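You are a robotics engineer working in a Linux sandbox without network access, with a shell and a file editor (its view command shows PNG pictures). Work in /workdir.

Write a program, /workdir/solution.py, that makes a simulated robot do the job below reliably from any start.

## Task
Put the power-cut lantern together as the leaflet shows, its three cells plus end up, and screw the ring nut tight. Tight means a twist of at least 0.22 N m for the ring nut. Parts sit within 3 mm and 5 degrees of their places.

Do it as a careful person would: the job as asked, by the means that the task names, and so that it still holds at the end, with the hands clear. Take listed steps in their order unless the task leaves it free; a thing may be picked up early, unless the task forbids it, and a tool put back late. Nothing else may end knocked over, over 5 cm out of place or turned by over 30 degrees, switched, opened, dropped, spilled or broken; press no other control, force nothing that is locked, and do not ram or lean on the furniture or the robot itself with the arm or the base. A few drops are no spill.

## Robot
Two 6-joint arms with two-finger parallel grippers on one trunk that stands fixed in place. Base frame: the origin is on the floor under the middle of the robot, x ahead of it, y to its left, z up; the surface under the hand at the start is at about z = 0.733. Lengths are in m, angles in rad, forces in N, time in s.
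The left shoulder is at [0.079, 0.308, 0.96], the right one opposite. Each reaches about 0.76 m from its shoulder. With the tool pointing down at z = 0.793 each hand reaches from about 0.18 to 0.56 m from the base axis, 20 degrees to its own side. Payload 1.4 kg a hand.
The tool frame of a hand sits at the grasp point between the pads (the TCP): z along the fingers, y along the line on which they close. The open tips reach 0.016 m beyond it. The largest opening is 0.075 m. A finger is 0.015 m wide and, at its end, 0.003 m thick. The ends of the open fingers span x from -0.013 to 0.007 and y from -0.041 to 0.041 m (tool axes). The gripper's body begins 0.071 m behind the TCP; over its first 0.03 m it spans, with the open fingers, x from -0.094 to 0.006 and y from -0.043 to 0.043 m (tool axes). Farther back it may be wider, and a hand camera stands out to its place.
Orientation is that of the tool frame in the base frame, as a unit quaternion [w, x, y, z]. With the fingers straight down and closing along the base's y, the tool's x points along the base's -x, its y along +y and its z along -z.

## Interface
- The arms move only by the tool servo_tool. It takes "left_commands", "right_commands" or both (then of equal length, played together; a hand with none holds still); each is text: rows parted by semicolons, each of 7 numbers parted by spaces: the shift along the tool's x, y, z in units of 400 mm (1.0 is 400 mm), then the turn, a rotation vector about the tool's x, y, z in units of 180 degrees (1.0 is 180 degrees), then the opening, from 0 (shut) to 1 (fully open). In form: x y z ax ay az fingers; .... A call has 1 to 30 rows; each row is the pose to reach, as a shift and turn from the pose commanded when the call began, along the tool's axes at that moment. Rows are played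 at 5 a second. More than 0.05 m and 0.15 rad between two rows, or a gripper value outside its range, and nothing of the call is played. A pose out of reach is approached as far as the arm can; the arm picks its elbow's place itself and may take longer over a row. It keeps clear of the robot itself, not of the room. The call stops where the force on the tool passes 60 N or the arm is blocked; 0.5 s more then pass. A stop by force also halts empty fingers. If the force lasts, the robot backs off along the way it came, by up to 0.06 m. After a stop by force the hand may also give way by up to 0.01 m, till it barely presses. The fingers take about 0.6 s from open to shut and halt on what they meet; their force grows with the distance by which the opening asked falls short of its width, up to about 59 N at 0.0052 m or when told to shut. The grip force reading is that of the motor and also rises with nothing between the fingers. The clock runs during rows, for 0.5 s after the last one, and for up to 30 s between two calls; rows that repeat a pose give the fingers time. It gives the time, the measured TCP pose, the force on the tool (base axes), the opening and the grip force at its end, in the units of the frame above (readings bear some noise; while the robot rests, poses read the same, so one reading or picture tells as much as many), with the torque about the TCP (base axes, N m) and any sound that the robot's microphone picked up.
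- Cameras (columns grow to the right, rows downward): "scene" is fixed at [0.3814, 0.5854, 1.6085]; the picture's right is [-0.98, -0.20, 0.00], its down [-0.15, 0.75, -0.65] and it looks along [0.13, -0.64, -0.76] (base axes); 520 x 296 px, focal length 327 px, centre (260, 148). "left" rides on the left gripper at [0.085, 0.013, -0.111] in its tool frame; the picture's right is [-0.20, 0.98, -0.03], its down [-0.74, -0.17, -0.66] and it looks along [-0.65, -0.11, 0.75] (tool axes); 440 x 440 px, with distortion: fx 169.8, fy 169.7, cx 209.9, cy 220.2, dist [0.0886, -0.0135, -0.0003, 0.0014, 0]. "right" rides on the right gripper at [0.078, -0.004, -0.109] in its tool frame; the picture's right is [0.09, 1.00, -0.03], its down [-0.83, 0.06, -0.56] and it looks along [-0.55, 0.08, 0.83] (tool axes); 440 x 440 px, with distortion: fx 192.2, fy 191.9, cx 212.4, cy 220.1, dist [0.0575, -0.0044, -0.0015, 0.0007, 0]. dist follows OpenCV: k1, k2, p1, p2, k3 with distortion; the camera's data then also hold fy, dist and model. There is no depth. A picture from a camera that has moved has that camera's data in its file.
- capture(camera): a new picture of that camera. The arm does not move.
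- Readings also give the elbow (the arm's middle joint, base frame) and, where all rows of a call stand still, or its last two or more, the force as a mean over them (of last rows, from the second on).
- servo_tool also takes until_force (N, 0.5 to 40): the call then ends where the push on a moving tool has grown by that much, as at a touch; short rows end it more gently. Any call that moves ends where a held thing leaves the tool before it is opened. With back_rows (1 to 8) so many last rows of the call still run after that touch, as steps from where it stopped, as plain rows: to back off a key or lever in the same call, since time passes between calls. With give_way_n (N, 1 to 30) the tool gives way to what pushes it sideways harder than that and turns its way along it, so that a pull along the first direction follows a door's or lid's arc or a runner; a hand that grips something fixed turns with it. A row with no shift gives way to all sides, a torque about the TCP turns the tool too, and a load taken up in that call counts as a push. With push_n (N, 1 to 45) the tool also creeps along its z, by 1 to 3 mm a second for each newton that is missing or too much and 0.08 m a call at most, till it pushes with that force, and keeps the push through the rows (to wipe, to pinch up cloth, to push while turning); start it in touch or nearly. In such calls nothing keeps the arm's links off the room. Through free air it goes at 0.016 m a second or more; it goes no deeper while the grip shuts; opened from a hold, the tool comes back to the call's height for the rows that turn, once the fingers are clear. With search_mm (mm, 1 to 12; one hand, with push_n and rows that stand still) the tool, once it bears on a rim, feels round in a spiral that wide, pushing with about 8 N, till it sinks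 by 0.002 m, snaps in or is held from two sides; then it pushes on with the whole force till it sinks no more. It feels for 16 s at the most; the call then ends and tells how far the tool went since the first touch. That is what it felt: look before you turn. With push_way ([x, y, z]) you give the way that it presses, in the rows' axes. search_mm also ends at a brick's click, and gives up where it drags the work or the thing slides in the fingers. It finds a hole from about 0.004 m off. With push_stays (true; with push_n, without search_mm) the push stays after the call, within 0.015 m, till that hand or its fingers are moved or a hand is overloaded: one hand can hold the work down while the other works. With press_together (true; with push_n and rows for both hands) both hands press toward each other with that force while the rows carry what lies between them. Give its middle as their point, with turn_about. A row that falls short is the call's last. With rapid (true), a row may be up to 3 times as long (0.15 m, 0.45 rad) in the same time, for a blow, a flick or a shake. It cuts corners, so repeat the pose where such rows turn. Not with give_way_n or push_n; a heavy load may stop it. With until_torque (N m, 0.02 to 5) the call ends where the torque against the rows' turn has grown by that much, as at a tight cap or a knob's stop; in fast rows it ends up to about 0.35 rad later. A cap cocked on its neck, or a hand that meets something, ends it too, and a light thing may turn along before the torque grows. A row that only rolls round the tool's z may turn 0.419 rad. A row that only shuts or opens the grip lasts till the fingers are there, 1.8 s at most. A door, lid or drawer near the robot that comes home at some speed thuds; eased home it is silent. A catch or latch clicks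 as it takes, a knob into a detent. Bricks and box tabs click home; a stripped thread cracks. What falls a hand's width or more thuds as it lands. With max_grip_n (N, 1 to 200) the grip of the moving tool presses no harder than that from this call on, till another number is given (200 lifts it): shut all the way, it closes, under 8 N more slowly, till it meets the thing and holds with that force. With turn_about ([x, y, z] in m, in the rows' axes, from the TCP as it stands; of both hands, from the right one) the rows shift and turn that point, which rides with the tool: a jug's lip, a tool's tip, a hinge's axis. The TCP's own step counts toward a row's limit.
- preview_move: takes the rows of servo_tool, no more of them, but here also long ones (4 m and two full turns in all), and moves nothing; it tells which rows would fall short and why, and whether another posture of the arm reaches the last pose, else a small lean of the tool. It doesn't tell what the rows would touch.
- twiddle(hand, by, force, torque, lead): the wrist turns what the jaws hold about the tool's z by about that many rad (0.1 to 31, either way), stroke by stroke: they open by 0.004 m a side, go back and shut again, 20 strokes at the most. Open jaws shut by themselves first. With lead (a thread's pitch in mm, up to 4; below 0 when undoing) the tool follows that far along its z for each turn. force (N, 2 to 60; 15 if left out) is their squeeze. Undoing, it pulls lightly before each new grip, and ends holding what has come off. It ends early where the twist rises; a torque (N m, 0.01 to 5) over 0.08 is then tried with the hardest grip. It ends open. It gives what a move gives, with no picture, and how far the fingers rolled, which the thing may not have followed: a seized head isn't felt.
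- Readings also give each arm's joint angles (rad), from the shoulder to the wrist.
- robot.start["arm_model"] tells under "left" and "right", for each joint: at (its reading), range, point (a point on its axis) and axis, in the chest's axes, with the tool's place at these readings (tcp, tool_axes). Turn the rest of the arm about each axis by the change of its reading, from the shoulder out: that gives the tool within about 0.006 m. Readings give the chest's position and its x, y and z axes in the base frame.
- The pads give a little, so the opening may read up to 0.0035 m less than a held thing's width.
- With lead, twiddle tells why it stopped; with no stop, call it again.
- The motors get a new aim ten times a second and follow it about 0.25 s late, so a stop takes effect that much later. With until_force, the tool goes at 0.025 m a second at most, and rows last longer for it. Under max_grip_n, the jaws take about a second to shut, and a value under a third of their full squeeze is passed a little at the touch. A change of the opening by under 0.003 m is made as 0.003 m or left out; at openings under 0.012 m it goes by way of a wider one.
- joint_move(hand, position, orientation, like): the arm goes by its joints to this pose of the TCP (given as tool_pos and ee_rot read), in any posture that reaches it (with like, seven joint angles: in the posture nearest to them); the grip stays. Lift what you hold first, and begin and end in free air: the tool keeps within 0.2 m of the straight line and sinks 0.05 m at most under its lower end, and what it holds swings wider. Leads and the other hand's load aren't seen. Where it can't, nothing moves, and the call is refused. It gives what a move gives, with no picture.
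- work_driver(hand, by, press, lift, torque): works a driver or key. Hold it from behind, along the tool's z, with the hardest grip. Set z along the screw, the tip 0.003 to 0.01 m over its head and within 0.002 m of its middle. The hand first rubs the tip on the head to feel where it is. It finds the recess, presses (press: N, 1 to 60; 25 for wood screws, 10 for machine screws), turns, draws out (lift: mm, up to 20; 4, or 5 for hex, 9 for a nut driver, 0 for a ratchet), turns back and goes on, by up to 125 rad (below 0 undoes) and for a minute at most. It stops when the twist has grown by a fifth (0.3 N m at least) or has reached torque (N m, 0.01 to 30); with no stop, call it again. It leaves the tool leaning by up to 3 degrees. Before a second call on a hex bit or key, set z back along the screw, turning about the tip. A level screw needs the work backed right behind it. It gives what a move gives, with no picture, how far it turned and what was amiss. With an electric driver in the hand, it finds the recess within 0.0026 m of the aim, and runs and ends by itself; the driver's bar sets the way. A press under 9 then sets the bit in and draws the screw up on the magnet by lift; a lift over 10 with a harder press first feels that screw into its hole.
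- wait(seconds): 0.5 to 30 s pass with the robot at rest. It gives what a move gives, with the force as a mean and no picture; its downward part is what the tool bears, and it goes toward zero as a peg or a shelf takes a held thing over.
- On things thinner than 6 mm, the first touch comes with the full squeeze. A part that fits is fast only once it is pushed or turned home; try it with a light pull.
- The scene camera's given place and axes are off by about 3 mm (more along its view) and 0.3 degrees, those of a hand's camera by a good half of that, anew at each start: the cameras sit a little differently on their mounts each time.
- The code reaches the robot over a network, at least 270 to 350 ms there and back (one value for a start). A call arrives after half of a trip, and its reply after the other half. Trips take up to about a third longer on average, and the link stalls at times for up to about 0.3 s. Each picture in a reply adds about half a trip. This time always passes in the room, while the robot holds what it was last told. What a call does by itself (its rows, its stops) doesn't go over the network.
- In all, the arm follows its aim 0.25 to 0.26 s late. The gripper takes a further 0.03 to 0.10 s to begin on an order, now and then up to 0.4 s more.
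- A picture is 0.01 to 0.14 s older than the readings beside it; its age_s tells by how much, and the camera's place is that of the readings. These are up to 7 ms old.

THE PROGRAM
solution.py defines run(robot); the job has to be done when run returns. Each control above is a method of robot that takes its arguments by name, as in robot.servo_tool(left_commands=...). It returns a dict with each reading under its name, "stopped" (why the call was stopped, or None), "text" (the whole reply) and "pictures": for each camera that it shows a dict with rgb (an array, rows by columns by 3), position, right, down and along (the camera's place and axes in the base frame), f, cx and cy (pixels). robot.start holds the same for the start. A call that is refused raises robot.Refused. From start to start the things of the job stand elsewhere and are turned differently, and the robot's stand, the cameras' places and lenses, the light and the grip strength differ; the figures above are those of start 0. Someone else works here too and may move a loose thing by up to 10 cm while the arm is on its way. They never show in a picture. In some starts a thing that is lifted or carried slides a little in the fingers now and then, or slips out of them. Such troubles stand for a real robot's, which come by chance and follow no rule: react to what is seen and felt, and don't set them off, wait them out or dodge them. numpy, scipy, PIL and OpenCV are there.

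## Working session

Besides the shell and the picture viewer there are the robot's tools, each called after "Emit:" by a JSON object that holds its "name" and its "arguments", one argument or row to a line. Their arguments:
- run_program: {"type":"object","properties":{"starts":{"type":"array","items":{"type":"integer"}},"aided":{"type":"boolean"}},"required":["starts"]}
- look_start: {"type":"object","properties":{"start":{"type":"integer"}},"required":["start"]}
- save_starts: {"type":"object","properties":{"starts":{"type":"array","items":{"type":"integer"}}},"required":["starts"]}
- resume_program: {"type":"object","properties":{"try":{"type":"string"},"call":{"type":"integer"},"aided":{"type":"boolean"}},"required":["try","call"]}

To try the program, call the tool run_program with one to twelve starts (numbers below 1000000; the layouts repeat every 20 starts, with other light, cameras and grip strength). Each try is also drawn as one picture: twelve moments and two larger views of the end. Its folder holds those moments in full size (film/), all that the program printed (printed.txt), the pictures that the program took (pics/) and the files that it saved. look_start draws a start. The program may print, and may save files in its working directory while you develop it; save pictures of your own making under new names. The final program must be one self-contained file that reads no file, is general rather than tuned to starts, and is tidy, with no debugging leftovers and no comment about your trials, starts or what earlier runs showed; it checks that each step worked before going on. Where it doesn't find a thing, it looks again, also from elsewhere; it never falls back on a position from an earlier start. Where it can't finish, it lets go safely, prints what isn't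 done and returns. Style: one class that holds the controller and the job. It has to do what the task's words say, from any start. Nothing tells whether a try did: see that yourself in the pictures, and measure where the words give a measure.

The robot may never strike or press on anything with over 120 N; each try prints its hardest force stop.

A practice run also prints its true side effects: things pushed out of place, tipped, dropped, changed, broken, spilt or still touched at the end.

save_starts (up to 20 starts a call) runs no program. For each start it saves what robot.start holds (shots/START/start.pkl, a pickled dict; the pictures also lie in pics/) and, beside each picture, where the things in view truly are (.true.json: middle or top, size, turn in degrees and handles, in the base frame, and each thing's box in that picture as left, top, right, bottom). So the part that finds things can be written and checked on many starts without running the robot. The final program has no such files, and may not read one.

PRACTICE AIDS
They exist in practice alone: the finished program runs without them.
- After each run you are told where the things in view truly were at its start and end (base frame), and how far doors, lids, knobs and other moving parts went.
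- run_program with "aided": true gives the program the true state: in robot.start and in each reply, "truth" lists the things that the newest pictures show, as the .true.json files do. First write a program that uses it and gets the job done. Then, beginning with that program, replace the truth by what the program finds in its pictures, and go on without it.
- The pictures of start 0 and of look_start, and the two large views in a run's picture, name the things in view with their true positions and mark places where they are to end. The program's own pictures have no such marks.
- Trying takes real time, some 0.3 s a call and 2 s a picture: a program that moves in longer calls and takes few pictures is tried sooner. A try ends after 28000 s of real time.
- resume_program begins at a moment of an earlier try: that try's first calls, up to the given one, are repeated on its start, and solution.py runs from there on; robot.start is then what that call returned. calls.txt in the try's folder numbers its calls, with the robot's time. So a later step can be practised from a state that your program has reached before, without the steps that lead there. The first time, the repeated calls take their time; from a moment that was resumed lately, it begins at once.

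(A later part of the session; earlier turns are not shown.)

```bash
cd /workdir; ls; ls src dev; wc -l src/*.py
```

```text
dev
old
pics
runs
shots
solution.py
src
start0
dev:
__pycache__
aud.py
aud2.py
bl.py
bl2.py
build.sh
cal1.py
cal10.py
cal2.pkl
cal2.py
cal3.py
cal4.pkl
cal4.py
cal5.py
cal6.py
cal7.py
cal8.py
cal9.pkl
cal9.py
calposes.pkl
calposes.py
dr.py
ed.py
fr.py
job.py
job0.py
kin.py
kin2.py
lay.py
lg.sh
lib.py
lk.py
mock.py
mont.py
off.py
off0.py
plot.py
rec.py
replay.py
sim.py
t1.py
t10.py
t11.py
t12.py
t13.py
t2.py
t3.py
t4.py
t5.py
t6.py
t7.py
t8.py
t9.py
truth.py
vote.py
vshow.py
wt.py

src:
00_head.py
10_math.py
20_init.py
30_kin.py
35_motion.py
40_shapes.py
50_vision.py
55_search.py
58_look.py
60_plan.py
70_handle.py
80_nut.py
90_main.py
  129 src/00_head.py
   72 src/10_math.py
  123 src/20_init.py
   80 src/30_kin.py
  103 src/35_motion.py
  112 src/40_shapes.py
  138 src/50_vision.py
  180 src/55_search.py
   97 src/58_look.py
  216 src/60_plan.py
  198 src/70_handle.py
   78 src/80_nut.py
  102 src/90_main.py
 1628 total
```

```bash
cd /workdir; cat src/00_head.py src/10_math.py src/20_init.py src/30_kin.py src/35_motion.py
```

```text
"""Put the power-cut lantern together: cells, housing, light tower, globe, hood and ring nut.

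Every part is a turned shape whose outline is fitted to the edges in the pictures. One Kalman
filter holds the parts' poses together with the errors of the arms and cameras, so the hands are
steered by what they see. Lengths are in metres and angles in radians, unless noted otherwise.
"""
from contextlib import suppress
from types import SimpleNamespace as Record

import cv2
import numpy as np
from numpy.linalg import norm
from scipy.linalg import block_diag
from scipy.spatial import ConvexHull
from scipy.spatial.transform import Rotation

MM = 0.001
DEG = np.pi / 180
X, Y, Z = np.eye(3)
ORIGIN = np.zeros(3)
MM_DEG = np.array([MM, MM, MM, DEG, DEG, DEG])
TABLE_HEIGHT = 0.733
TRUNK_FRONT, TRUNK_TOP = 0.168, 0.925
ROBOT_SIDES = np.array([[0, 0.5], [0, -0.5]])
# Other things may stand farther than FREE_BORDER from the parts, and up to FREE_HEIGHT high.
FREE_BORDER, FREE_HEIGHT = 0.13, 0.29

# The arm. Its joints are: swing, shoulder, elbow, wrist pitch, wrist yaw and roll.
ARM_ROOT = np.array([0.06, 0.3, 0.9602])
SHOULDER, UPPER_ARM, WRIST = 0.02, 0.264, 0.074
FOREARM, FOREARM_BEND = np.hypot(0.245, 0.06), np.arctan2(0.06, 0.245)
WRIST_TO_TCP = np.array([0.044, 0.0, 0.1663])
TOOL_AHEAD = np.array([-Z, Y, X]).T
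TOOL_DOWN = np.array([-X, Y, -Z]).T
JOINT_LOW = np.array([-1.7, -1.0, 0.48, -1.46, -1.42, -1.98])
JOINT_HIGH = np.array([1.7, 1.95, 2.85, 1.46, 1.42, 1.98])
# With its elbow straighter than this, the arm follows small steps badly.
STEADY_ELBOW = 0.9
# A motor rests LAG behind its command, and DRAG more for each metre of the hand's leverage, and sinks
# by SAG. Its link follows with some PLAY, and droops by up to FLEX as the leverage grows past FLEX_LEVER.
JOINT_LAG = np.array([7.5, 1.0, 10.8, 18.5, 17.5, 14.2]) / 1000
JOINT_DRAG = np.array([0, 66, 26, 52, 52, 0]) / 1000
JOINT_SAG = np.array([0.0, 3.2, 4.2, 1.2, 0.0, 0.0]) / 1000
JOINT_PLAY = np.array([3.2, 1.5, 0.6, 0.9, 1.9, 0.6]) / 1000
JOINT_GIVE = 1 / np.array([80, 80, 80, 10, 10, 10])
JOINT_FLEX = np.array([0.0, 15.0, 3.0, 4.5, 1.3, 0.0]) / 1000
FLEX_LEVER = np.array([1.0, 1.0, 1.0, 0.015, 0.015, 1.0])
HAND_MIDDLE = np.array([-0.03, 0.0, -0.1])
ARM_GAP = 0.06
FULL_OPENING = 0.075
FINGER_SLICES = [(14.5, 1.5), (11, 1.8), (7, 2.1), (2.5, 2.5), (-3, 3), (-9, 3.5), (-17, 5), (-28, 7), (-45, 11)]
FINGER_BALL = np.array([-25, 0, -35, 68]) * MM
PAD, FINGERTIP = np.array([[0.5, 0, 9.5], [0.5, 0, 16]]) * MM

# Profiles of the parts in mm: "radius height colour" for each corner, from the foot outward
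# and up. The colour is that of the face that begins there; a capital marks a visible edge.
# g: green, k: black, m: metal, r: red, y: yellow, w: white, c: clear.
PROFILES = {
    "plate": "0 0 g, 53.4 0 g, 55.7 2.7 g, 55.7 13.9 g, 54.8 15.3 g, 53.5 15.7 g, 49.4 15.7 G,"
             "49.2 24.2 G, 47.7 24.3 G, 46.4 15.7 G, 0 15.7 g",
    "rod": "2.9 15.7 m, 2.9 182.3 m, 1.8 183.6 m, 0 183.6 m",
    "cup": "19.1 15.7 K, 19 33.2 k, 17.8 33.5 K, 16.7 15.9 G, 7.8 15.9 M, 0 15.9 m",
    "cell": "0 0 m, 16.2 0 R, 16.3 42.1 Y, 16.3 57.6 M, 15.4 58.6 m, 0 58.6 m",
    "housing": "0 60 g, 51 60 g, 51 0 g, 53.4 0 g, 52.7 61.6 g, 51.8 64.1 g, 48.8 65.6 g, 31.2 65.7 G,"
               "31.3 70.5 G, 29.4 70.8 G, 28.6 65.7 g, 19.5 65.7 G, 18.4 77.6 G, 4 77.6 K, 3.6 60 k",
    "tower": "3.3 0 w, 13 0 w, 13 2.8 W, 9.4 4.6 w, 9.5 49.7 W, 3.5 49.7 K, 3.3 0 k",
    "globe": "23.4 2 c, 23.4 68 c, 25.3 68 c, 25.3 0 C, 27.8 0 C, 27.8 68 C",
    "hood": "3.4 0 g, 22.8 0 g, 23.5 6.1 g, 46 6.2 g, 45.9 7.9 g, 17.9 16 G, 17.8 26.8 G, 3.6 26.8 k, 3.4 0 k",
    "nut": "0 0 k, 2.8 0 K, 12.6 0 k, 14.1 1.7 k, 14.1 13 k, 12.6 15.5 k, 0 15.5 k",
    "ring": "10.6 -1.6 m, 11.7 -1.1 m, 12.2 0 m, 11.7 1.1 m, 10.6 1.6 m, 9.5 1.1 m, 9 0 m, 9.5 -1.1 m,"
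            "10.6 -1.6 m",
}
CUP_PLACES = 27.6 * MM * np.array([[np.cos(a), np.sin(a), 0] for a in np.array([90, 210, 330]) * DEG])
RING_HEIGHT = 25.8 * MM
# What each colour looks like, and by how much it varies: log brightness, red/green and green/blue.
TINTS = {
    "g": (4.1, -0.45, 0.3, 0.6, 0.22, 0.25),
    "k": (3.5, -0.05, 0.05, 0.75, 0.3, 0.2),
    "m": (4.7, 0.0, 0.0, 0.8, 0.2, 0.25),
    "r": (4.0, 0.72, 0.42, 0.5, 0.33, 0.45),
    "y": (4.4, 0.2, 0.8, 0.5, 0.17, 0.5),
    "w": (4.8, 0.07, 0.1, 0.5, 0.13, 0.18),
    "c": (4.6, 0.05, 0.1, 0.6, 0.2, 0.25),
}
ANY_TINT = (4.0, 0.0, 0.0, 9.0, 9.0, 9.0)

# The room that a part takes up, as rings in mm: inner and outer radius, foot and top.
RINGS = {
    "base": [(0, 56, 0, 17), (0, 49.5, 17, 34), (0, 3, 34, 184)],
    "cell": [(0, 16.3, 0, 60)],
    "housing": [(0, 53.5, 0, 66), (28.5, 31.3, 66, 70.5), (0, 18.7, 66, 78)],
    "tower": [(0, 13, 0, 4), (0, 9.5, 4, 50)],
    "globe": [(0, 28, 0, 68)],
    "hood": [(0, 46, 0, 9), (0, 36, 9, 13), (0, 25, 13, 15.5), (0, 18, 15.5, 27)],
    "nut": [(0, 14.2, 0, 16), (0, 12, 16, 38)],
}
# The parts in the leaflet's order, in mm: height of the middle and radius on which it lies on its side;
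# width of the grip, of the open fingers around it, and the floor above which they stay; its foot's height
# in the lantern, from how far above that it comes down, and how far above it has a narrow gate to pass.
PARTS = {
    "base": Record(weight=4.3, middle=20, side=0, width=6, gape=36, floor=130, seat=0, rise=35, gates=()),
    "cell": Record(weight=1.0, middle=30, side=16.3, width=32.5, gape=55, floor=37, seat=16, rise=80, gates=(17.5,)),
    "housing": Record(weight=0.8, middle=35, side=53.5, width=37, gape=49, floor=66, seat=16, rise=190, gates=(108, 9)),
    "tower": Record(weight=0.2, middle=25, side=11.5, width=19, gape=41, floor=25, seat=94, rise=115, gates=(90,)),
    "globe": Record(weight=0.3, middle=34, side=28, width=55.5, gape=75, floor=40, seat=82, rise=125, gates=(5,)),
    "hood": Record(weight=0.7, middle=12, side=0, width=36, gape=58, floor=15, seat=144, rise=65, gates=(40,)),
    "nut": Record(weight=0.2, middle=8, side=14.1, width=28, gape=50, floor=-1, seat=175, rise=36, gates=(8.5,)),
}
SEARCH_ORDER = ("housing", "base", "hood", "cell", "nut", "tower", "globe")
# A picture misses a thing whose outline it traces less than LEAST_TRACE; after LOST misses it is sought anew.
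LEAST_TRACE, LOST = 0.28, 2
# How far, in mm and degrees, a thing creeps between two looks, and how far it may jump now and then.
HELD_CREEP, HELD_JUMP = [0.5, 0.3, 0.5, 0.4, 0.7, 0.4], [4, 0.3, 4, 0.5, 8, 0.5]
LOOSE_CREEP, LOOSE_JUMP = [1, 1, 0, 0, 0, 1], [5, 5, 0, 0, 0, 8]
SEAT_DOUBT = [0.7, 0.7, 0.3, 0.5, 0.5, 5]
GRASP_ANGLES = np.arange(-180, 180, 5) * DEG
STAGE_COST, EASY_COST, HOPELESS = 4.0, 4.0, 40.0
WORK_SPOT = np.array([0.46, 0, 0])
GRIP_FORCE, MOST_PRESS, DRAG_FORCE, DRAG_LENGTH = 30, 30, 5, 0.08
# The twist on the nut, over that of its free running, at which it counts as tight at once or in the long run (N m).
TIGHT, FIRM = 0.39, 0.28
THREAD_LEAD = 1 * MM / (2 * np.pi)
MOST_TURNS, MOST_STEPS = 8, 24

# Where the left hand waits and looks about (the right one opposite): x, y, z, yaw and tilt in degrees.
LOOKOUTS = [(0.30, 0.36, 1.03, -25, 20), (0.42, 0.20, 1.0, -10, 25), (0.46, 0.34, 1.0, -65, 30),
            (0.33, 0.22, 1.0, 20, 10)]


def turn(vector):
    """Rotation matrices from rotation vectors."""
    return Rotation.from_rotvec(vector).as_matrix()


def spin(axis, angle):
    """Rotation matrices about one axis."""
    return turn(np.multiply.outer(angle, axis))


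def twist(matrix):
    """Rotation vectors from rotation matrices."""
    return Rotation.from_matrix(matrix).as_rotvec()


def unit(vector):
    return vector / (norm(vector, axis=-1, keepdims=True) + 1e-12)


def aim(yaw, tilt):
    """Tool axes with the fingers leaning out from straight down by tilt, toward yaw."""
    return spin(Z, yaw) @ spin(Y, -tilt) @ TOOL_DOWN


def pose(place, axes=np.eye(3)):
    """4 x 4 matrices from places and axes."""
    place = np.asarray(place, float)
    result = np.zeros(np.broadcast_shapes(place.shape[:-1], axes.shape[:-2]) + (4, 4))
    result[..., :3, :3], result[..., :3, 3], result[..., 3, 3] = axes, place, 1
    return result


def place_of(frame):
    return frame[..., :3, 3]


def axes_of(frame):
    return frame[..., :3, :3]


def inverse(frame):
    return np.linalg.inv(frame)


def carry(frame, points):
    """Points given in a frame, in the axes in which that frame is given."""
    return points @ np.swapaxes(axes_of(frame), -1, -2) + (
        place_of(frame) if frame.ndim == 2 else place_of(frame)[:, None])


def nudge(step, pivot=ORIGIN):
    """The motions made of a shift step[:3] and a turn step[3:] about pivot."""
    axes = turn(step[..., 3:])
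    return pose(pivot + step[..., :3] - axes @ pivot, axes)


def step_of(frame):
    """The shift and turn that make up a pose."""
    return np.concatenate([place_of(frame), twist(axes_of(frame))], -1)


def lever(frame, pivot=ORIGIN):
    """The matrix that turns a small step in a frame's own axes into an outer one about pivot."""
    axes = axes_of(frame)
    return np.block([[axes, np.cross(place_of(frame) - pivot, axes.T).T], [0 * axes, axes]])


def grid(*values):
    """All combinations of the values, as one flat array for each argument."""
    return [column.ravel() for column in np.meshgrid(*values, indexing="ij")]


class LanternJob:
    """The controller of both arms and the job that it does.

    A step that goes wrong raises RuntimeError; the job then looks again and tries anew.
    """

    def __init__(self, robot):
        self.robot, self.reply = robot, robot.start
        self.solids = {name: self.read_profile(text) for name, text in PROFILES.items()}
        self.random = np.random.default_rng(0)
        self.frames, self.doubt = [], np.zeros((0, 0))
        self.arms, self.things, self.views, self.sketches = [], [], [], {}
        self.area, self.room = None, ConvexHull(np.r_[ROBOT_SIDES, ROBOT_SIDES * 0.7 + [0.4, 0]])
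        self.twists, self.nut_level = [], (PARTS["nut"].seat + 0.5) * MM
        self.sited = self.tight = False
        self.table = self.add_frame(None, pose(TABLE_HEIGHT * Z), [0, 0, 8, 0, 0, 0])
        self.scene = self.add_frame(None, self.camera_pose(robot.start["pictures"]["scene"]),
                                    [3, 3, 5, 0.3, 0.3, 0.3], name="scene")
        self.parts = [self.add_frame(self.table, np.eye(4), 0, kind=kind)
                      for kind in PARTS for _ in range(3 if kind == "cell" else 1)]
        self.base = self.parts[0]
        self.add_arm("left", 1)
        self.add_arm("right", -1)

    def add_arm(self, name, side):
        """An arm is a chain of frames: root, joints, hand and camera, each with its own error."""
        arm = Record(name=name, side=side, origin=ARM_ROOT * [1, side, 1], opening=FULL_OPENING,
                     offsets=np.zeros(6), way=np.zeros(6), lift=0.0)
        arm.angles = arm.motors = arm.command = self.read_joints(arm)
        mount = inverse(self.read_pose(arm)) @ self.camera_pose(self.reply["pictures"][name])
        arm.root = self.add_frame(None, pose(arm.origin), [15, 6, 8, 0.4, 0.8, 0])
        arm.joints = self.add_frame(arm.root, np.eye(4), [10, 10, 10, 3.5, 2, 3.5])
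        arm.hand = self.add_frame(arm.joints, np.eye(4), [2, 2, 2, 0.2, 0.2, 0.2])
        arm.camera = self.add_frame(arm.hand, mount, [1.7, 1.7, 2, 0.2, 0.2, 0.2], name=name)
        self.arms.append(arm)
        self.refresh()
        place = place_of(arm.hand.pose)
        self.learn(self.slopes(arm.hand, place)[:3], place_of(self.read_pose(arm)) - place, 6 * MM)

    def other(self, arm):
        return self.arms[arm is self.arms[0]]

    def load(self, arm):
        """The thing that an arm holds, if any."""
        return next((thing for thing in self.things if thing.parent is arm.hand), None)

    def holder(self, thing):
        """The arm that holds a thing, if any."""
        return next((arm for arm in self.arms if thing.parent is arm.hand), None)

    def riders(self, frame):
        """The things that move when this frame does."""
        return [thing for thing in self.things if frame in (thing, thing.parent, thing.parent.parent)]

    def others(self, frame):
        """The things that stay behind when this frame moves."""
        return [thing for thing in self.things if thing not in self.riders(frame)]

    # ---------------------------------------------------------------- the filter

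    def add_frame(self, parent, local, doubt, **more):
        """A frame that rides on its parent, with six slots in the filter; doubt is in mm and degrees."""
        frame = Record(slots=slice(len(self.doubt), len(self.doubt) + 6), parent=parent, local=local,
                       pose=local, gears=np.eye(6), **more)
        self.frames.append(frame)
        self.doubt = block_diag(self.doubt, np.diag((doubt * MM_DEG) ** 2))
        return frame

    def attach(self, thing, parent, where, doubt):
        """Hang a thing on a parent at a pose in the room, in place of all that was known of it."""
        self.forget(thing)
        self.things.append(thing)
        thing.parent, thing.local, thing.misses = parent, inverse(parent.pose) @ where, 0
        self.refresh()
        self.doubt = self.loosened(thing, doubt)

    def forget(self, thing):
        self.things = [other for other in self.things if other is not thing]
        self.doubt[thing.slots] = self.doubt[:, thing.slots] = 0
        thing.parent = self.table

    def loosened(self, thing, doubt):
        """The filter's covariance if a thing may have moved by doubt (mm and degrees, in its parent's axes)."""
        pivot = PAD if self.holder(thing) else carry(thing.local, PARTS[thing.kind].middle * MM * Z)
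        spread = np.c_[np.linalg.inv(lever(thing.local, pivot)) * doubt * MM_DEG, np.eye(6)[5] * doubt[5] * DEG]
        result = self.doubt.copy()
        result[thing.slots, thing.slots] += spread @ spread.T
        return result

    def refresh(self):
        """Work out the pose of every frame in the room."""
        for arm in self.arms:
            joints = arm.angles + self.bend(arm, arm.angles)
            arm.joints.local = self.chain(joints)[0]
            arm.joints.gears = lever(pose(ORIGIN, axes_of(arm.joints.local).T)) @ self.jacobian(joints)
        for frame in self.frames:
            frame.pose, parent = frame.local, frame.parent
            while parent:
                frame.pose, parent = parent.local @ frame.pose, parent.parent

    def slopes(self, frame, pivot):
        """How a frame shifts and turns about pivot with each slot of the filter."""
        slopes = np.zeros((6, len(self.doubt)))
        while frame:
            slopes[:, frame.slots] = lever(frame.pose, pivot) @ frame.gears
            frame = frame.parent
        return slopes

    def correct(self, change):
        """Move every frame by its share of a change of the filter's state."""
        for frame in self.frames:
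            frame.local = frame.local @ nudge(change[frame.slots])
        for arm in self.arms:
            arm.offsets = arm.offsets + change[arm.joints.slots]
        self.refresh()

    def learn(self, slopes, misses, noise):
        """The Kalman update for measurements that differ by misses from what was expected."""
        shared = slopes @ self.doubt
        gain = np.linalg.solve(shared @ slopes.T + noise ** 2 * np.eye(len(misses)), shared).T
        self.doubt = self.doubt - gain @ shared
        self.correct(gain @ misses)

    # ---------------------------------------------------------------- kinematics

    @staticmethod
    def chain(joints):
        """From the arm's root: the tool's pose, and the places and axes of the six joints."""
        swing, shoulder, elbow, pitch, yaw, roll = np.asarray(joints).T
        slope = shoulder + elbow + pitch - np.pi / 2
        fore, zero = shoulder + elbow - FOREARM_BEND, 0 * swing
        out = np.cumsum([zero, SHOULDER + zero, UPPER_ARM * np.sin(shoulder),
                         FOREARM * np.sin(fore), WRIST * np.cos(slope), zero], 0)
        up = np.cumsum([zero, zero, UPPER_ARM * np.cos(shoulder),
                        FOREARM * np.cos(fore), -WRIST * np.sin(slope), zero], 0)
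        places = np.stack([out * np.cos(swing), out * np.sin(swing), up], -1)
        plane = spin(Z, swing) @ spin(Y, slope)
        axes = plane @ spin(Z, yaw) @ spin(X, roll) @ TOOL_AHEAD
        hinges = np.array([Z + places[0], plane @ Y, plane @ Y, plane @ Y, plane @ Z, axes @ Z])
        return pose(places[5] + axes @ WRIST_TO_TCP, axes), places, hinges

    @staticmethod
    def unchain(tool):
        """The joint angles for a pose from the arm's root; beyond reach, those of a straight arm."""
        centre = place_of(tool) - axes_of(tool) @ WRIST_TO_TCP
        swing = np.arctan2(centre[..., 1], centre[..., 0])
        rest = spin(Z, -swing) @ axes_of(tool) @ TOOL_AHEAD.T
        slope = (np.arctan2(-rest[..., 2, 0], rest[..., 0, 0]) + 2) % (2 * np.pi) - 2
        yaw = np.arcsin(np.clip(rest[..., 1, 0], -1, 1))
        roll = np.arctan2(-rest[..., 1, 2], rest[..., 1, 1])
        out = np.hypot(centre[..., 0], centre[..., 1]) - SHOULDER - WRIST * np.cos(slope)
        up = centre[..., 2] + WRIST * np.sin(slope)
        cosine = (out ** 2 + up ** 2 - UPPER_ARM ** 2 - FOREARM ** 2) / (2 * UPPER_ARM * FOREARM)
        fold = np.arccos(np.clip(cosine, -1, 1))
        shoulder = np.arctan2(out, up) - np.arctan2(FOREARM * np.sin(fold),
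                                                    UPPER_ARM + FOREARM * np.cos(fold))
        elbow = fold + FOREARM_BEND
        return np.stack([swing, shoulder, elbow, slope + np.pi / 2 - shoulder - elbow, yaw, roll], -1)

    def jacobian(self, joints, point=ORIGIN):
        """How a point of the tool shifts, and the tool turns, with each joint."""
        tool, places, hinges = self.chain(joints)
        shifts = np.cross(hinges, place_of(tool) + axes_of(tool) @ point - places)
        return np.moveaxis(np.concatenate([shifts, hinges], -1), 0, -1)

    def leverage(self, angles):
        """The lever arm of the hand's weight about each joint."""
        return -self.jacobian(angles, HAND_MIDDLE)[..., 2, :]

    def bend(self, arm, angles):
        """By how much the links truly stand off the angles that are read."""
        return arm.offsets + JOINT_FLEX * np.tanh(self.leverage(angles) / FLEX_LEVER)

    def hand_at(self, arm, angles):
        """The true pose of the tool at these angles."""
        return arm.root.pose @ self.chain(angles + self.bend(arm, angles))[0] @ arm.hand.local

    def solve(self, arm, tools):
        """The angles that truly bring the tool to these poses, and how far inside their limits they are."""
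        joints = self.unchain(inverse(arm.root.pose) @ tools @ inverse(arm.hand.local))
        angles = joints - self.bend(arm, joints - arm.offsets)
        plain = self.unchain(pose(-arm.origin) @ tools)
        lowest, highest = np.minimum.reduce([angles, joints, plain]), np.maximum(angles, plain)
        return angles, np.minimum(lowest - JOINT_LOW, JOINT_HIGH - highest).min(-1)

    def read_pose(self, arm):
        w, x, y, z = self.reply[arm.name + "_ee_rot"]
        return pose(self.reply[arm.name + "_tool_pos"], Rotation.from_quat([x, y, z, w]).as_matrix())

    def read_joints(self, arm):
        """The motors' angles as read, sharpened by the finer reading of the tool's pose."""
        swing, shoulder, _, elbow, pitch, yaw, roll = self.reply[arm.name + "_joint angles"]
        joints = np.array([-arm.side * swing, shoulder, elbow, pitch,
                           arm.side * (yaw - np.pi / 2), -arm.side * roll])
        read, tool = self.read_pose(arm), pose(arm.origin) @ self.chain(joints)[0]
        weight = np.array([10, 10, 10, 1, 1, 1])
        miss = weight * np.r_[place_of(read) - place_of(tool), twist(axes_of(read) @ axes_of(tool).T)]
        slopes = weight[:, None] * self.jacobian(joints)
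        return joints + np.linalg.solve(slopes.T @ slopes + np.eye(6), slopes.T @ miss)

    def width(self, arm):
        return self.reply[arm.name + "_width"]

    # ---------------------------------------------------------------- moving

    def play(self, arm, commands, **options):
        """Send joint commands to the servo as rows, and take in the readings."""
        for part in np.array_split(commands, (len(commands) + 29) // 30):
            steps = step_of(inverse(self.chain(arm.command)[0]) @ self.chain(part)[0])
            rows = np.c_[steps[:, :3] / 0.4, steps[:, 3:] / np.pi,
                         np.full(len(part), arm.opening / FULL_OPENING)]
            text = ";".join(" ".join(f"{value:.7f}" for value in row) for row in rows)
            self.reply, arm.command = self.robot.servo_tool(**{arm.name + "_commands": text}, **options), part[-1]
            trouble = self.reply["stopped"]
            if not trouble and "out of reach" in self.reply["text"]:
                trouble = f"a pose is beyond the {arm.name} arm's reach"
                self.hold_still(arm)
            if trouble:
                arm.command, arm.way, arm.lift = self.read_joints(arm), np.zeros(6), 0.0
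                break
        for each in self.arms:
            self.track(each)
        self.refresh()
        if trouble:
            raise RuntimeError(trouble)

    def hold_still(self, arm):
        """Make the pose that is read the commanded one."""
        with suppress(self.robot.Refused):
            self.reply = self.robot.joint_move(
                hand=arm.name, position=self.reply[arm.name + "_tool_pos"],
                orientation=self.reply[arm.name + "_ee_rot"], like=self.reply[arm.name + "_joint angles"])

    def track(self, arm):
        """Follow the motors' readings; the farther they went, the less the hand's last error counts."""
        motors = self.read_joints(arm)
        moved, arm.motors = motors - arm.motors, motors
        arm.angles = np.clip(arm.angles, motors - JOINT_PLAY, motors + JOINT_PLAY)
        kept = np.exp(-norm(moved) / 1.5)
        arm.hand.local = nudge(kept * step_of(arm.hand.local))
        self.doubt[arm.hand.slots] *= kept
        self.doubt[:, arm.hand.slots] *= kept
        wander = 1 + 0.2 * norm(place_of(arm.root.pose) - arm.origin) / MM
        self.doubt[arm.hand.slots, arm.hand.slots] += (1 - kept ** 2) * np.diag(np.repeat([wander, 0.25], 3) * MM_DEG) ** 2

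    def bearing(self, arm, angles):
        """By how much each joint yields to a newton of weight at the fingers."""
        return JOINT_GIVE * self.jacobian(angles + arm.offsets, PAD)[..., 2, :]

    def lag(self, angles):
        """How far friction keeps each motor behind its command."""
        return JOINT_LAG + JOINT_DRAG * np.abs(self.leverage(angles))

    def follow(self, arm, path, lift=None, **options):
        """Lead the links along a path of angles, one row each, ahead by what friction, play and the load take."""
        at = turned = arm.angles
        lead = arm.command - at - arm.lift * self.bearing(arm, at) - arm.way * self.lag(at)
        arm.lift = arm.lift if lift is None else lift
        commands = [arm.command]
        for target, lag, borne in zip(path, self.lag(path), arm.lift * self.bearing(arm, path)):
            way = np.sign(target - at)
            moves = np.abs(target - at) > np.where(way == arm.way, 0, 0.002)
            turns = moves & (way != arm.way)
            turned, arm.way = np.where(turns, at, turned), np.where(turns, way, arm.way)
            lead = np.where(turns | (np.abs(target - arm.angles) > 0.1), arm.way * JOINT_PLAY - JOINT_SAG, lead)
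            ahead = lead + arm.way * lag + borne
            if len(commands) == 1 and turns.any():
                commands += list(arm.command + np.outer([0.45, 0.95], at + ahead - arm.command))
            at = np.where(moves, target, at)
            commands.append(np.clip(at + ahead, JOINT_LOW - 0.07, JOINT_HIGH + 0.07))
        rows = [np.linspace(begin, end, int(self.length(begin, end) / 1.3) + 2)[1:]
                for begin, end in zip(commands, commands[1:] + commands[-1:])]
        arm.angles = turned
        self.play(arm, np.vstack(rows), **options)

    def weigh(self, arm):
        """After a move through free air: learn the load's weight from how far the joints have yielded."""
        bearing = self.bearing(arm, arm.angles)
        miss = arm.command - arm.motors + JOINT_SAG - arm.way * self.lag(arm.angles) - arm.lift * bearing
        arm.lift = max(arm.lift + (bearing @ miss) / (bearing @ bearing + 0.02 ** 2), 0)

    def length(self, begin, end):
        """The way between two postures, in rows of an easy pace."""
        tools = self.chain(np.linspace(begin, end, 6))[0]
        steps = step_of(inverse(tools[:-1]) @ tools[1:])
        return 5 * max(norm(steps[:, :3], axis=1).max() / 0.035, norm(steps[:, 3:], axis=1).max() / 0.11)

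    @staticmethod
    def eased(rows):
        """Shares of a way that begin and end gently, and are nowhere longer than one in rows."""
        shares = np.linspace(0, 1, int(1.3 * rows) + 4)[1:]
        return shares - 0.55 * np.sin(2 * np.pi * shares) / (2 * np.pi) - 0.25 * np.sin(4 * np.pi * shares) / (4 * np.pi)

    def slide(self, arm, tool, pace=0.015, **options):
        """Bring the tool to a pose along a straight line, by up to pace in a row."""
        step = step_of(inverse(arm.hand.pose) @ tool)
        shares = self.eased(max(norm(step[:3]) / pace, norm(step[3:]) / 0.1))
        path, slack = self.solve(arm, arm.hand.pose @ nudge(np.outer(shares, step)))
        if slack[-1] < -0.1:
            raise RuntimeError(f"a pose is beyond the {arm.name} arm's reach")
        self.follow(arm, path, **options)

    def set_fingers(self, arm, opening, force=200):
        arm.opening = opening
        self.play(arm, np.tile(arm.command, (2, 1)), max_grip_n=force)
```

```bash
cd /workdir; cat src/60_plan.py
```

```text
    # ---------------------------------------------------------------- keeping clear

    @staticmethod
    def gaps(things, centres):
        """The distance from each point to the nearest of the things."""
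        squares = np.ones(centres.shape[:-1], np.float32)
        for thing in things:
            x, y, z = np.moveaxis(((centres - place_of(thing.pose)) @ axes_of(thing.pose)).astype(np.float32), -1, 0)
            radius = np.sqrt(x * x + y * y)
            for inner, outer, foot, top in np.float32(RINGS[thing.kind]) * np.float32(MM):
                squares = np.minimum(squares, (radius - radius.clip(inner, outer)) ** 2 + (z - z.clip(foot, top)) ** 2)
        return np.sqrt(squares)

    @staticmethod
    def outside(hull, places):
        """How far each place lies outside a convex patch of the table."""
        return (places[..., :2] @ hull.equations[:, :2].T + hull.equations[:, 2]).max(-1)

    def clearance(self, things, centres):
        """The distance from each point to the things, the table, the robot's trunk and unknown ground."""
        height = centres[..., 2] - self.table.pose[2, 3]
        trunk = np.maximum(centres[..., 0] - TRUNK_FRONT, centres[..., 2] - TRUNK_TOP)
        unknown = np.maximum(FREE_BORDER - self.outside(self.room, centres), height - FREE_HEIGHT)
        return np.minimum.reduce([self.gaps(things, centres), height, trunk, unknown])

    @staticmethod
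    def tightness(gaps, radii, leeway=0):
        """A cost for how near a set of balls comes to something; the fingers' small ones may come nearest."""
        room = ((gaps - radii) / (1 * MM + 0.25 * radii)).min(-1) + 0.6 * leeway
        return np.where(room > 0.6, 2 / np.maximum(room, 0.6), np.inf)

    def hardship(self, arm, tools, width, things, rise=0.03, leeway=0):
        """A cost for holding each pose, lifting from it and backing away; infinite where that can't be done.

        Plans keep margins to the joints' limits and to the things; a leeway of 1 uses them up.
        """
        costs, back = np.zeros(len(tools)), self.way_back(tools)
        for shift in (ORIGIN, back, back / 2, rise * Z, rise * Z / 2):
            some = np.flatnonzero(np.isfinite(costs))
            if len(some):
                angles, slack = self.solve(arm, (pose(shift) @ tools)[some])
                slack = slack + 0.07 * leeway
                costs[some[slack <= 0]] = np.inf
                some, angles, slack = some[slack > 0], angles[slack > 0], slack[slack > 0]
            if len(some):
                centres, radii = self.body_balls(arm, angles, width)
                cost = self.tightness(self.clearance(things, centres), radii, leeway) + 0.1 / (slack + 0.07)
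                cost += 0.1 * (angles[:, 4:] ** 2).sum(1) + 3 * np.maximum(STEADY_ELBOW - angles[:, 2], 0)
                costs[some] = np.maximum(costs[some], cost)
        return costs

    @staticmethod
    def way_back(tools):
        """The shift that takes open fingers off what is between them."""
        return 0.06 * unit(Z - 0.7 * tools[..., :3, 2])

    def crowding(self, arm, path, avoid=()):
        """The least gap that an arm and its load keep at each posture, also to the other arm in its postures."""
        centres, radii = self.body_balls(arm, path, max(arm.opening, self.width(arm)), True)
        gaps = self.clearance(self.others(arm.hand), centres)
        other = self.other(arm)
        for angles in (other.angles, *avoid):
            balls, sizes = self.body_balls(other, angles, FULL_OPENING)
            fingers = carry(self.hand_at(other, angles), FINGER_BALL[:3])
            for ball, size in [*zip(balls[sizes > 0.02], sizes[sizes > 0.02]), (fingers, FINGER_BALL[3])]:
                gaps = np.minimum(gaps, norm(centres - ball, axis=-1) - size - ARM_GAP)
        return (gaps - radii).min(-1)

    def detours(self, arm, angles):
        """A posture, and some above it or drawn in from it."""
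        tool = self.hand_at(arm, angles)
        up, inward = grid([0.04, 0.1, 0.18, 0.28], [0, 0.12])
        shifts = np.outer(up, Z) + np.outer(inward, unit((arm.origin - place_of(tool)) * [1, 1, 0]))
        return [angles, *np.clip(self.solve(arm, pose(shifts) @ tool)[0], JOINT_LOW + 0.1, JOINT_HIGH - 0.1)]

    def travel(self, arm, goal):
        """Go to a posture by the shortest way that keeps well clear of everything."""
        def stretch(begin, end):
            rows = self.length(begin, end)
            gaps = self.crowding(arm, np.linspace(begin, end, int(2.5 * rows) + 2))
            return rows * np.mean(1 + (np.maximum(0.035 - gaps, 0) / 0.012) ** 3) + 1000 * (gaps.min() < least)

        least = min(0.003, self.crowding(arm, np.array([arm.angles, goal])).min() - 0.003)
        firsts = [(stretch(arm.angles, via), via) for via in self.detours(arm, arm.angles)]
        lasts = [(stretch(via, goal), via) for via in self.detours(arm, goal)]
        ways = [(a + b + self.length(first, last), a + b, first, last) for a, first in firsts for b, last in lasts]
        best, corners = 1000, None
        for bound, ends, first, last in sorted(ways, key=lambda way: way[0]):
            if bound < best and (cost := ends + stretch(first, last)) < best:
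                best, corners = cost, [arm.angles, first, last, goal]
        if corners is None:
            raise RuntimeError(f"the {arm.name} arm finds no free way")
        self.follow(arm, np.vstack([begin + np.outer(self.eased(self.length(begin, end)), end - begin)
                                    for begin, end in zip(corners, corners[1:]) if begin is not end]))

    # ---------------------------------------------------------------- planning

    @staticmethod
    def grasps(kind, angles):
        """Poses of the tool in a part's axes, with the fingers at these angles to its axis."""
        height = PARTS[kind].floor + 2.5 + 6.5 * (np.abs(np.sin(angles)) + np.abs(np.cos(angles)))
        return pose(np.multiply.outer(height * MM, Z), aim(0, angles)) @ pose(-PAD)

    @staticmethod
    def gape(kind, seated=False):
        """How far the fingers open around a part."""
        return (PARTS[kind].width + 10 if seated else PARTS[kind].gape) * MM

    def holds(self, kind, where, seated, things):
        """For each arm and each angle of the fingers to a part: the least cost of holding it there, and the grasp."""
        angles, spins = grid(GRASP_ANGLES, np.arange(0, 360, 15) * DEG)
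        up = axes_of(where)[2]
        if abs(up[2]) < 0.7:
            spins = spins + np.arctan2(up[1], up[0])
        grasps = pose(ORIGIN, spin(Z, spins)) @ self.grasps(kind, angles)
        tools, width = where @ grasps, self.gape(kind, seated)
        balls = self.hand_balls(width)
        own = self.gaps([Record(kind=kind, pose=np.eye(4))], carry(self.grasps(kind, GRASP_ANGLES), balls[:, :3]))
        own = np.repeat(self.tightness(own, balls[:, 3]), len(angles) // len(GRASP_ANGLES))
        some = (np.abs(tools[:, 2, 1]) < 0.2) & (tools[:, 2, 2] < 0.05) & np.isfinite(own)
        costs = np.full((2, len(tools)), np.inf)
        for number, arm in enumerate(self.arms):
            costs[number, some] = own[some] + self.hardship(arm, tools[some], width, things, self.rise(kind, seated))
        costs = costs.reshape(2, len(GRASP_ANGLES), -1)
        return costs.min(2), grasps.reshape(len(GRASP_ANGLES), -1, 4, 4)[np.arange(len(GRASP_ANGLES)), costs.argmin(2)]

    def landing(self, part, goal, seated):
        """The cost and the tool's pose for putting a held part down at a goal, turned as suits the arm."""
        spins = np.arange(0, 360, 5) * DEG
        tools = goal @ pose(ORIGIN, spin(Z, spins)) @ inverse(part.local)
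        costs = self.hardship(self.holder(part), tools, self.gape(part.kind, seated), self.others(part),
                              self.rise(part.kind, seated), leeway=1)
        costs += 5 * tools[:, 2, 1] ** 2 + 3 * (part is self.base) * np.abs(np.sin(spins / 2 * (3 if len(self.riders(part)) == 1 else 1)))
        return costs.min(), tools[costs.argmin()]

    @staticmethod
    def rise(kind, seated):
        """From how high a part comes straight down."""
        return (PARTS[kind].rise if seated else 35) * MM

    def seats(self, kind):
        """The free poses for a part of this kind, in the base's axes."""
        places = (CUP_PLACES if kind == "cell" else ORIGIN[None]) + PARTS[kind].seat * MM * Z
        return [pose(place) for place in places if not any(
            thing.kind == kind and norm(place_of(thing.local) - place) < 0.02 for thing in self.riders(self.base))]

    def free_spots(self, part, spacing=0.05):
        """Places among the parts, and so surely on the table, with room for this one."""
        spots = np.transpose(grid(np.arange(0.26, 0.66, spacing), np.arange(-0.4, 0.41, spacing), [0]))
        return spots[(self.outside(self.area, spots) < 0.01) & (self.footroom(part.kind, spots, self.others(part)) > 0.025)]

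    def rests(self, part):
        """Poses on the table in which a part may be put down on its way, to be gripped anew."""
        spots = self.free_spots(part)
        poses = list(self.resting(part.kind, spots, 0, 0))
        if part.pose[2, 2] < 0.7 and PARTS[part.kind].side:
            which, yaws = grid(np.argsort(spots[:, 0] - 0.3 * np.abs(spots[:, 1]))[:8], np.arange(0, 360, 30) * DEG)
            poses += list(self.resting(part.kind, spots[which], yaws, 1))
        return poses

    def route(self, part, goals, seated):
        """The first leg of the best way to bring a part to one of the goals, if need be in stages."""
        others, arm = self.others(part), self.holder(part)
        picks, grasps = self.holds(part.kind, part.pose, False, others)
        stages, tables, firsts = [], [], []
        for more, final in ((goals, seated), (self.rests(part), False)):
            for stage in more:
                stages.append(stage)
                tables.append(self.holds(part.kind, stage, final, others)[0])
                firsts.append(np.full_like(picks, self.landing(part, stage, final)[0]) if arm else picks + tables[-1])
            togo = np.where(np.arange(len(stages)) < len(goals), 0, HOPELESS if arm else np.inf)[:, None, None]
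            for _ in range(3):
                togo = np.minimum(togo, (tables + (tables + togo).min(0)).min((1, 2), keepdims=True) + STAGE_COST)
            totals = firsts + togo
            if totals.min() < STAGE_COST + 4 or not arm and np.isinf(picks.min() + np.min(tables)):
                break
        stage, side, angle = np.unravel_index(totals.argmin(), totals.shape)
        return Record(cost=totals.min(), part=part, arm=arm or self.arms[side], grasp=grasps[side, angle],
                      goal=stages[stage], seated=seated and stage < len(goals))

    def outlook(self, site, loose):
        """What it would cost to fit the loose parts if the base stood at this pose."""
        lantern, total = self.laden(Record(kind="base", pose=site)), 0
        for kind in PARTS:
            alike = sorted((part for part in loose if part.kind == kind), key=lambda part: part.pose[1, 3])
            loose = [part for part in loose if part.kind != kind]
            for part, seat in zip(alike, sorted((site @ seat for seat in self.seats(kind)), key=lambda seat: seat[1, 3])):
                picks, puts = (np.minimum(self.holds(kind, where, where is seat, lantern + loose)[0], HOPELESS)
                               for where in (part.pose, seat))
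                total += min((picks + puts).min(), picks.min() + puts.min() + 2 * STAGE_COST)
                lantern.append(Record(kind=kind, pose=seat))
        return total

    def sites(self, spot, count):
        """Poses of the base on a spot, turned so that its free cups face the arms as well as may be."""
        sites = self.resting("base", spot, np.arange(0, 360 if self.riders(self.base)[1:] else 120, 12) * DEG, False)
        cups = unit(np.array([place_of(sites @ seat) - spot for seat in self.seats("cell") or [np.eye(4)]])[..., :2])
        ways = np.array([arm.origin - spot for arm in self.arms])[:, :2]
        facing = (cups @ unit(ways).T - 4 * np.maximum(norm(ways, axis=1) - 0.54, 0)).max(2).min(0)
        return list(sites[np.argsort(-facing)[:count]])

    def better_site(self, loose):
        """The first leg of a move of the base that is worth its cost, if there is one."""
        present = self.outlook(self.base.pose, loose)
        if present < EASY_COST * len(loose):
            return None
        spots = sorted(self.free_spots(self.base, 0.04), key=lambda spot: norm(spot - WORK_SPOT))[:9]
        sites = [self.sites(spot, 1)[0] for spot in spots + [place_of(self.base.pose)]]
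        rated = sorted(((self.outlook(site, loose), site) for site in sites), key=lambda pair: pair[0])
        rated += [(self.outlook(site, loose), site) for _, best in rated[:2] for site in self.sites(place_of(best), 5)[1:]]
        for cost, site in sorted(rated, key=lambda pair: pair[0])[:3]:
            leg = self.route(self.base, [site], False)
            if cost + leg.cost + STAGE_COST < present:
                return leg
        return None
```

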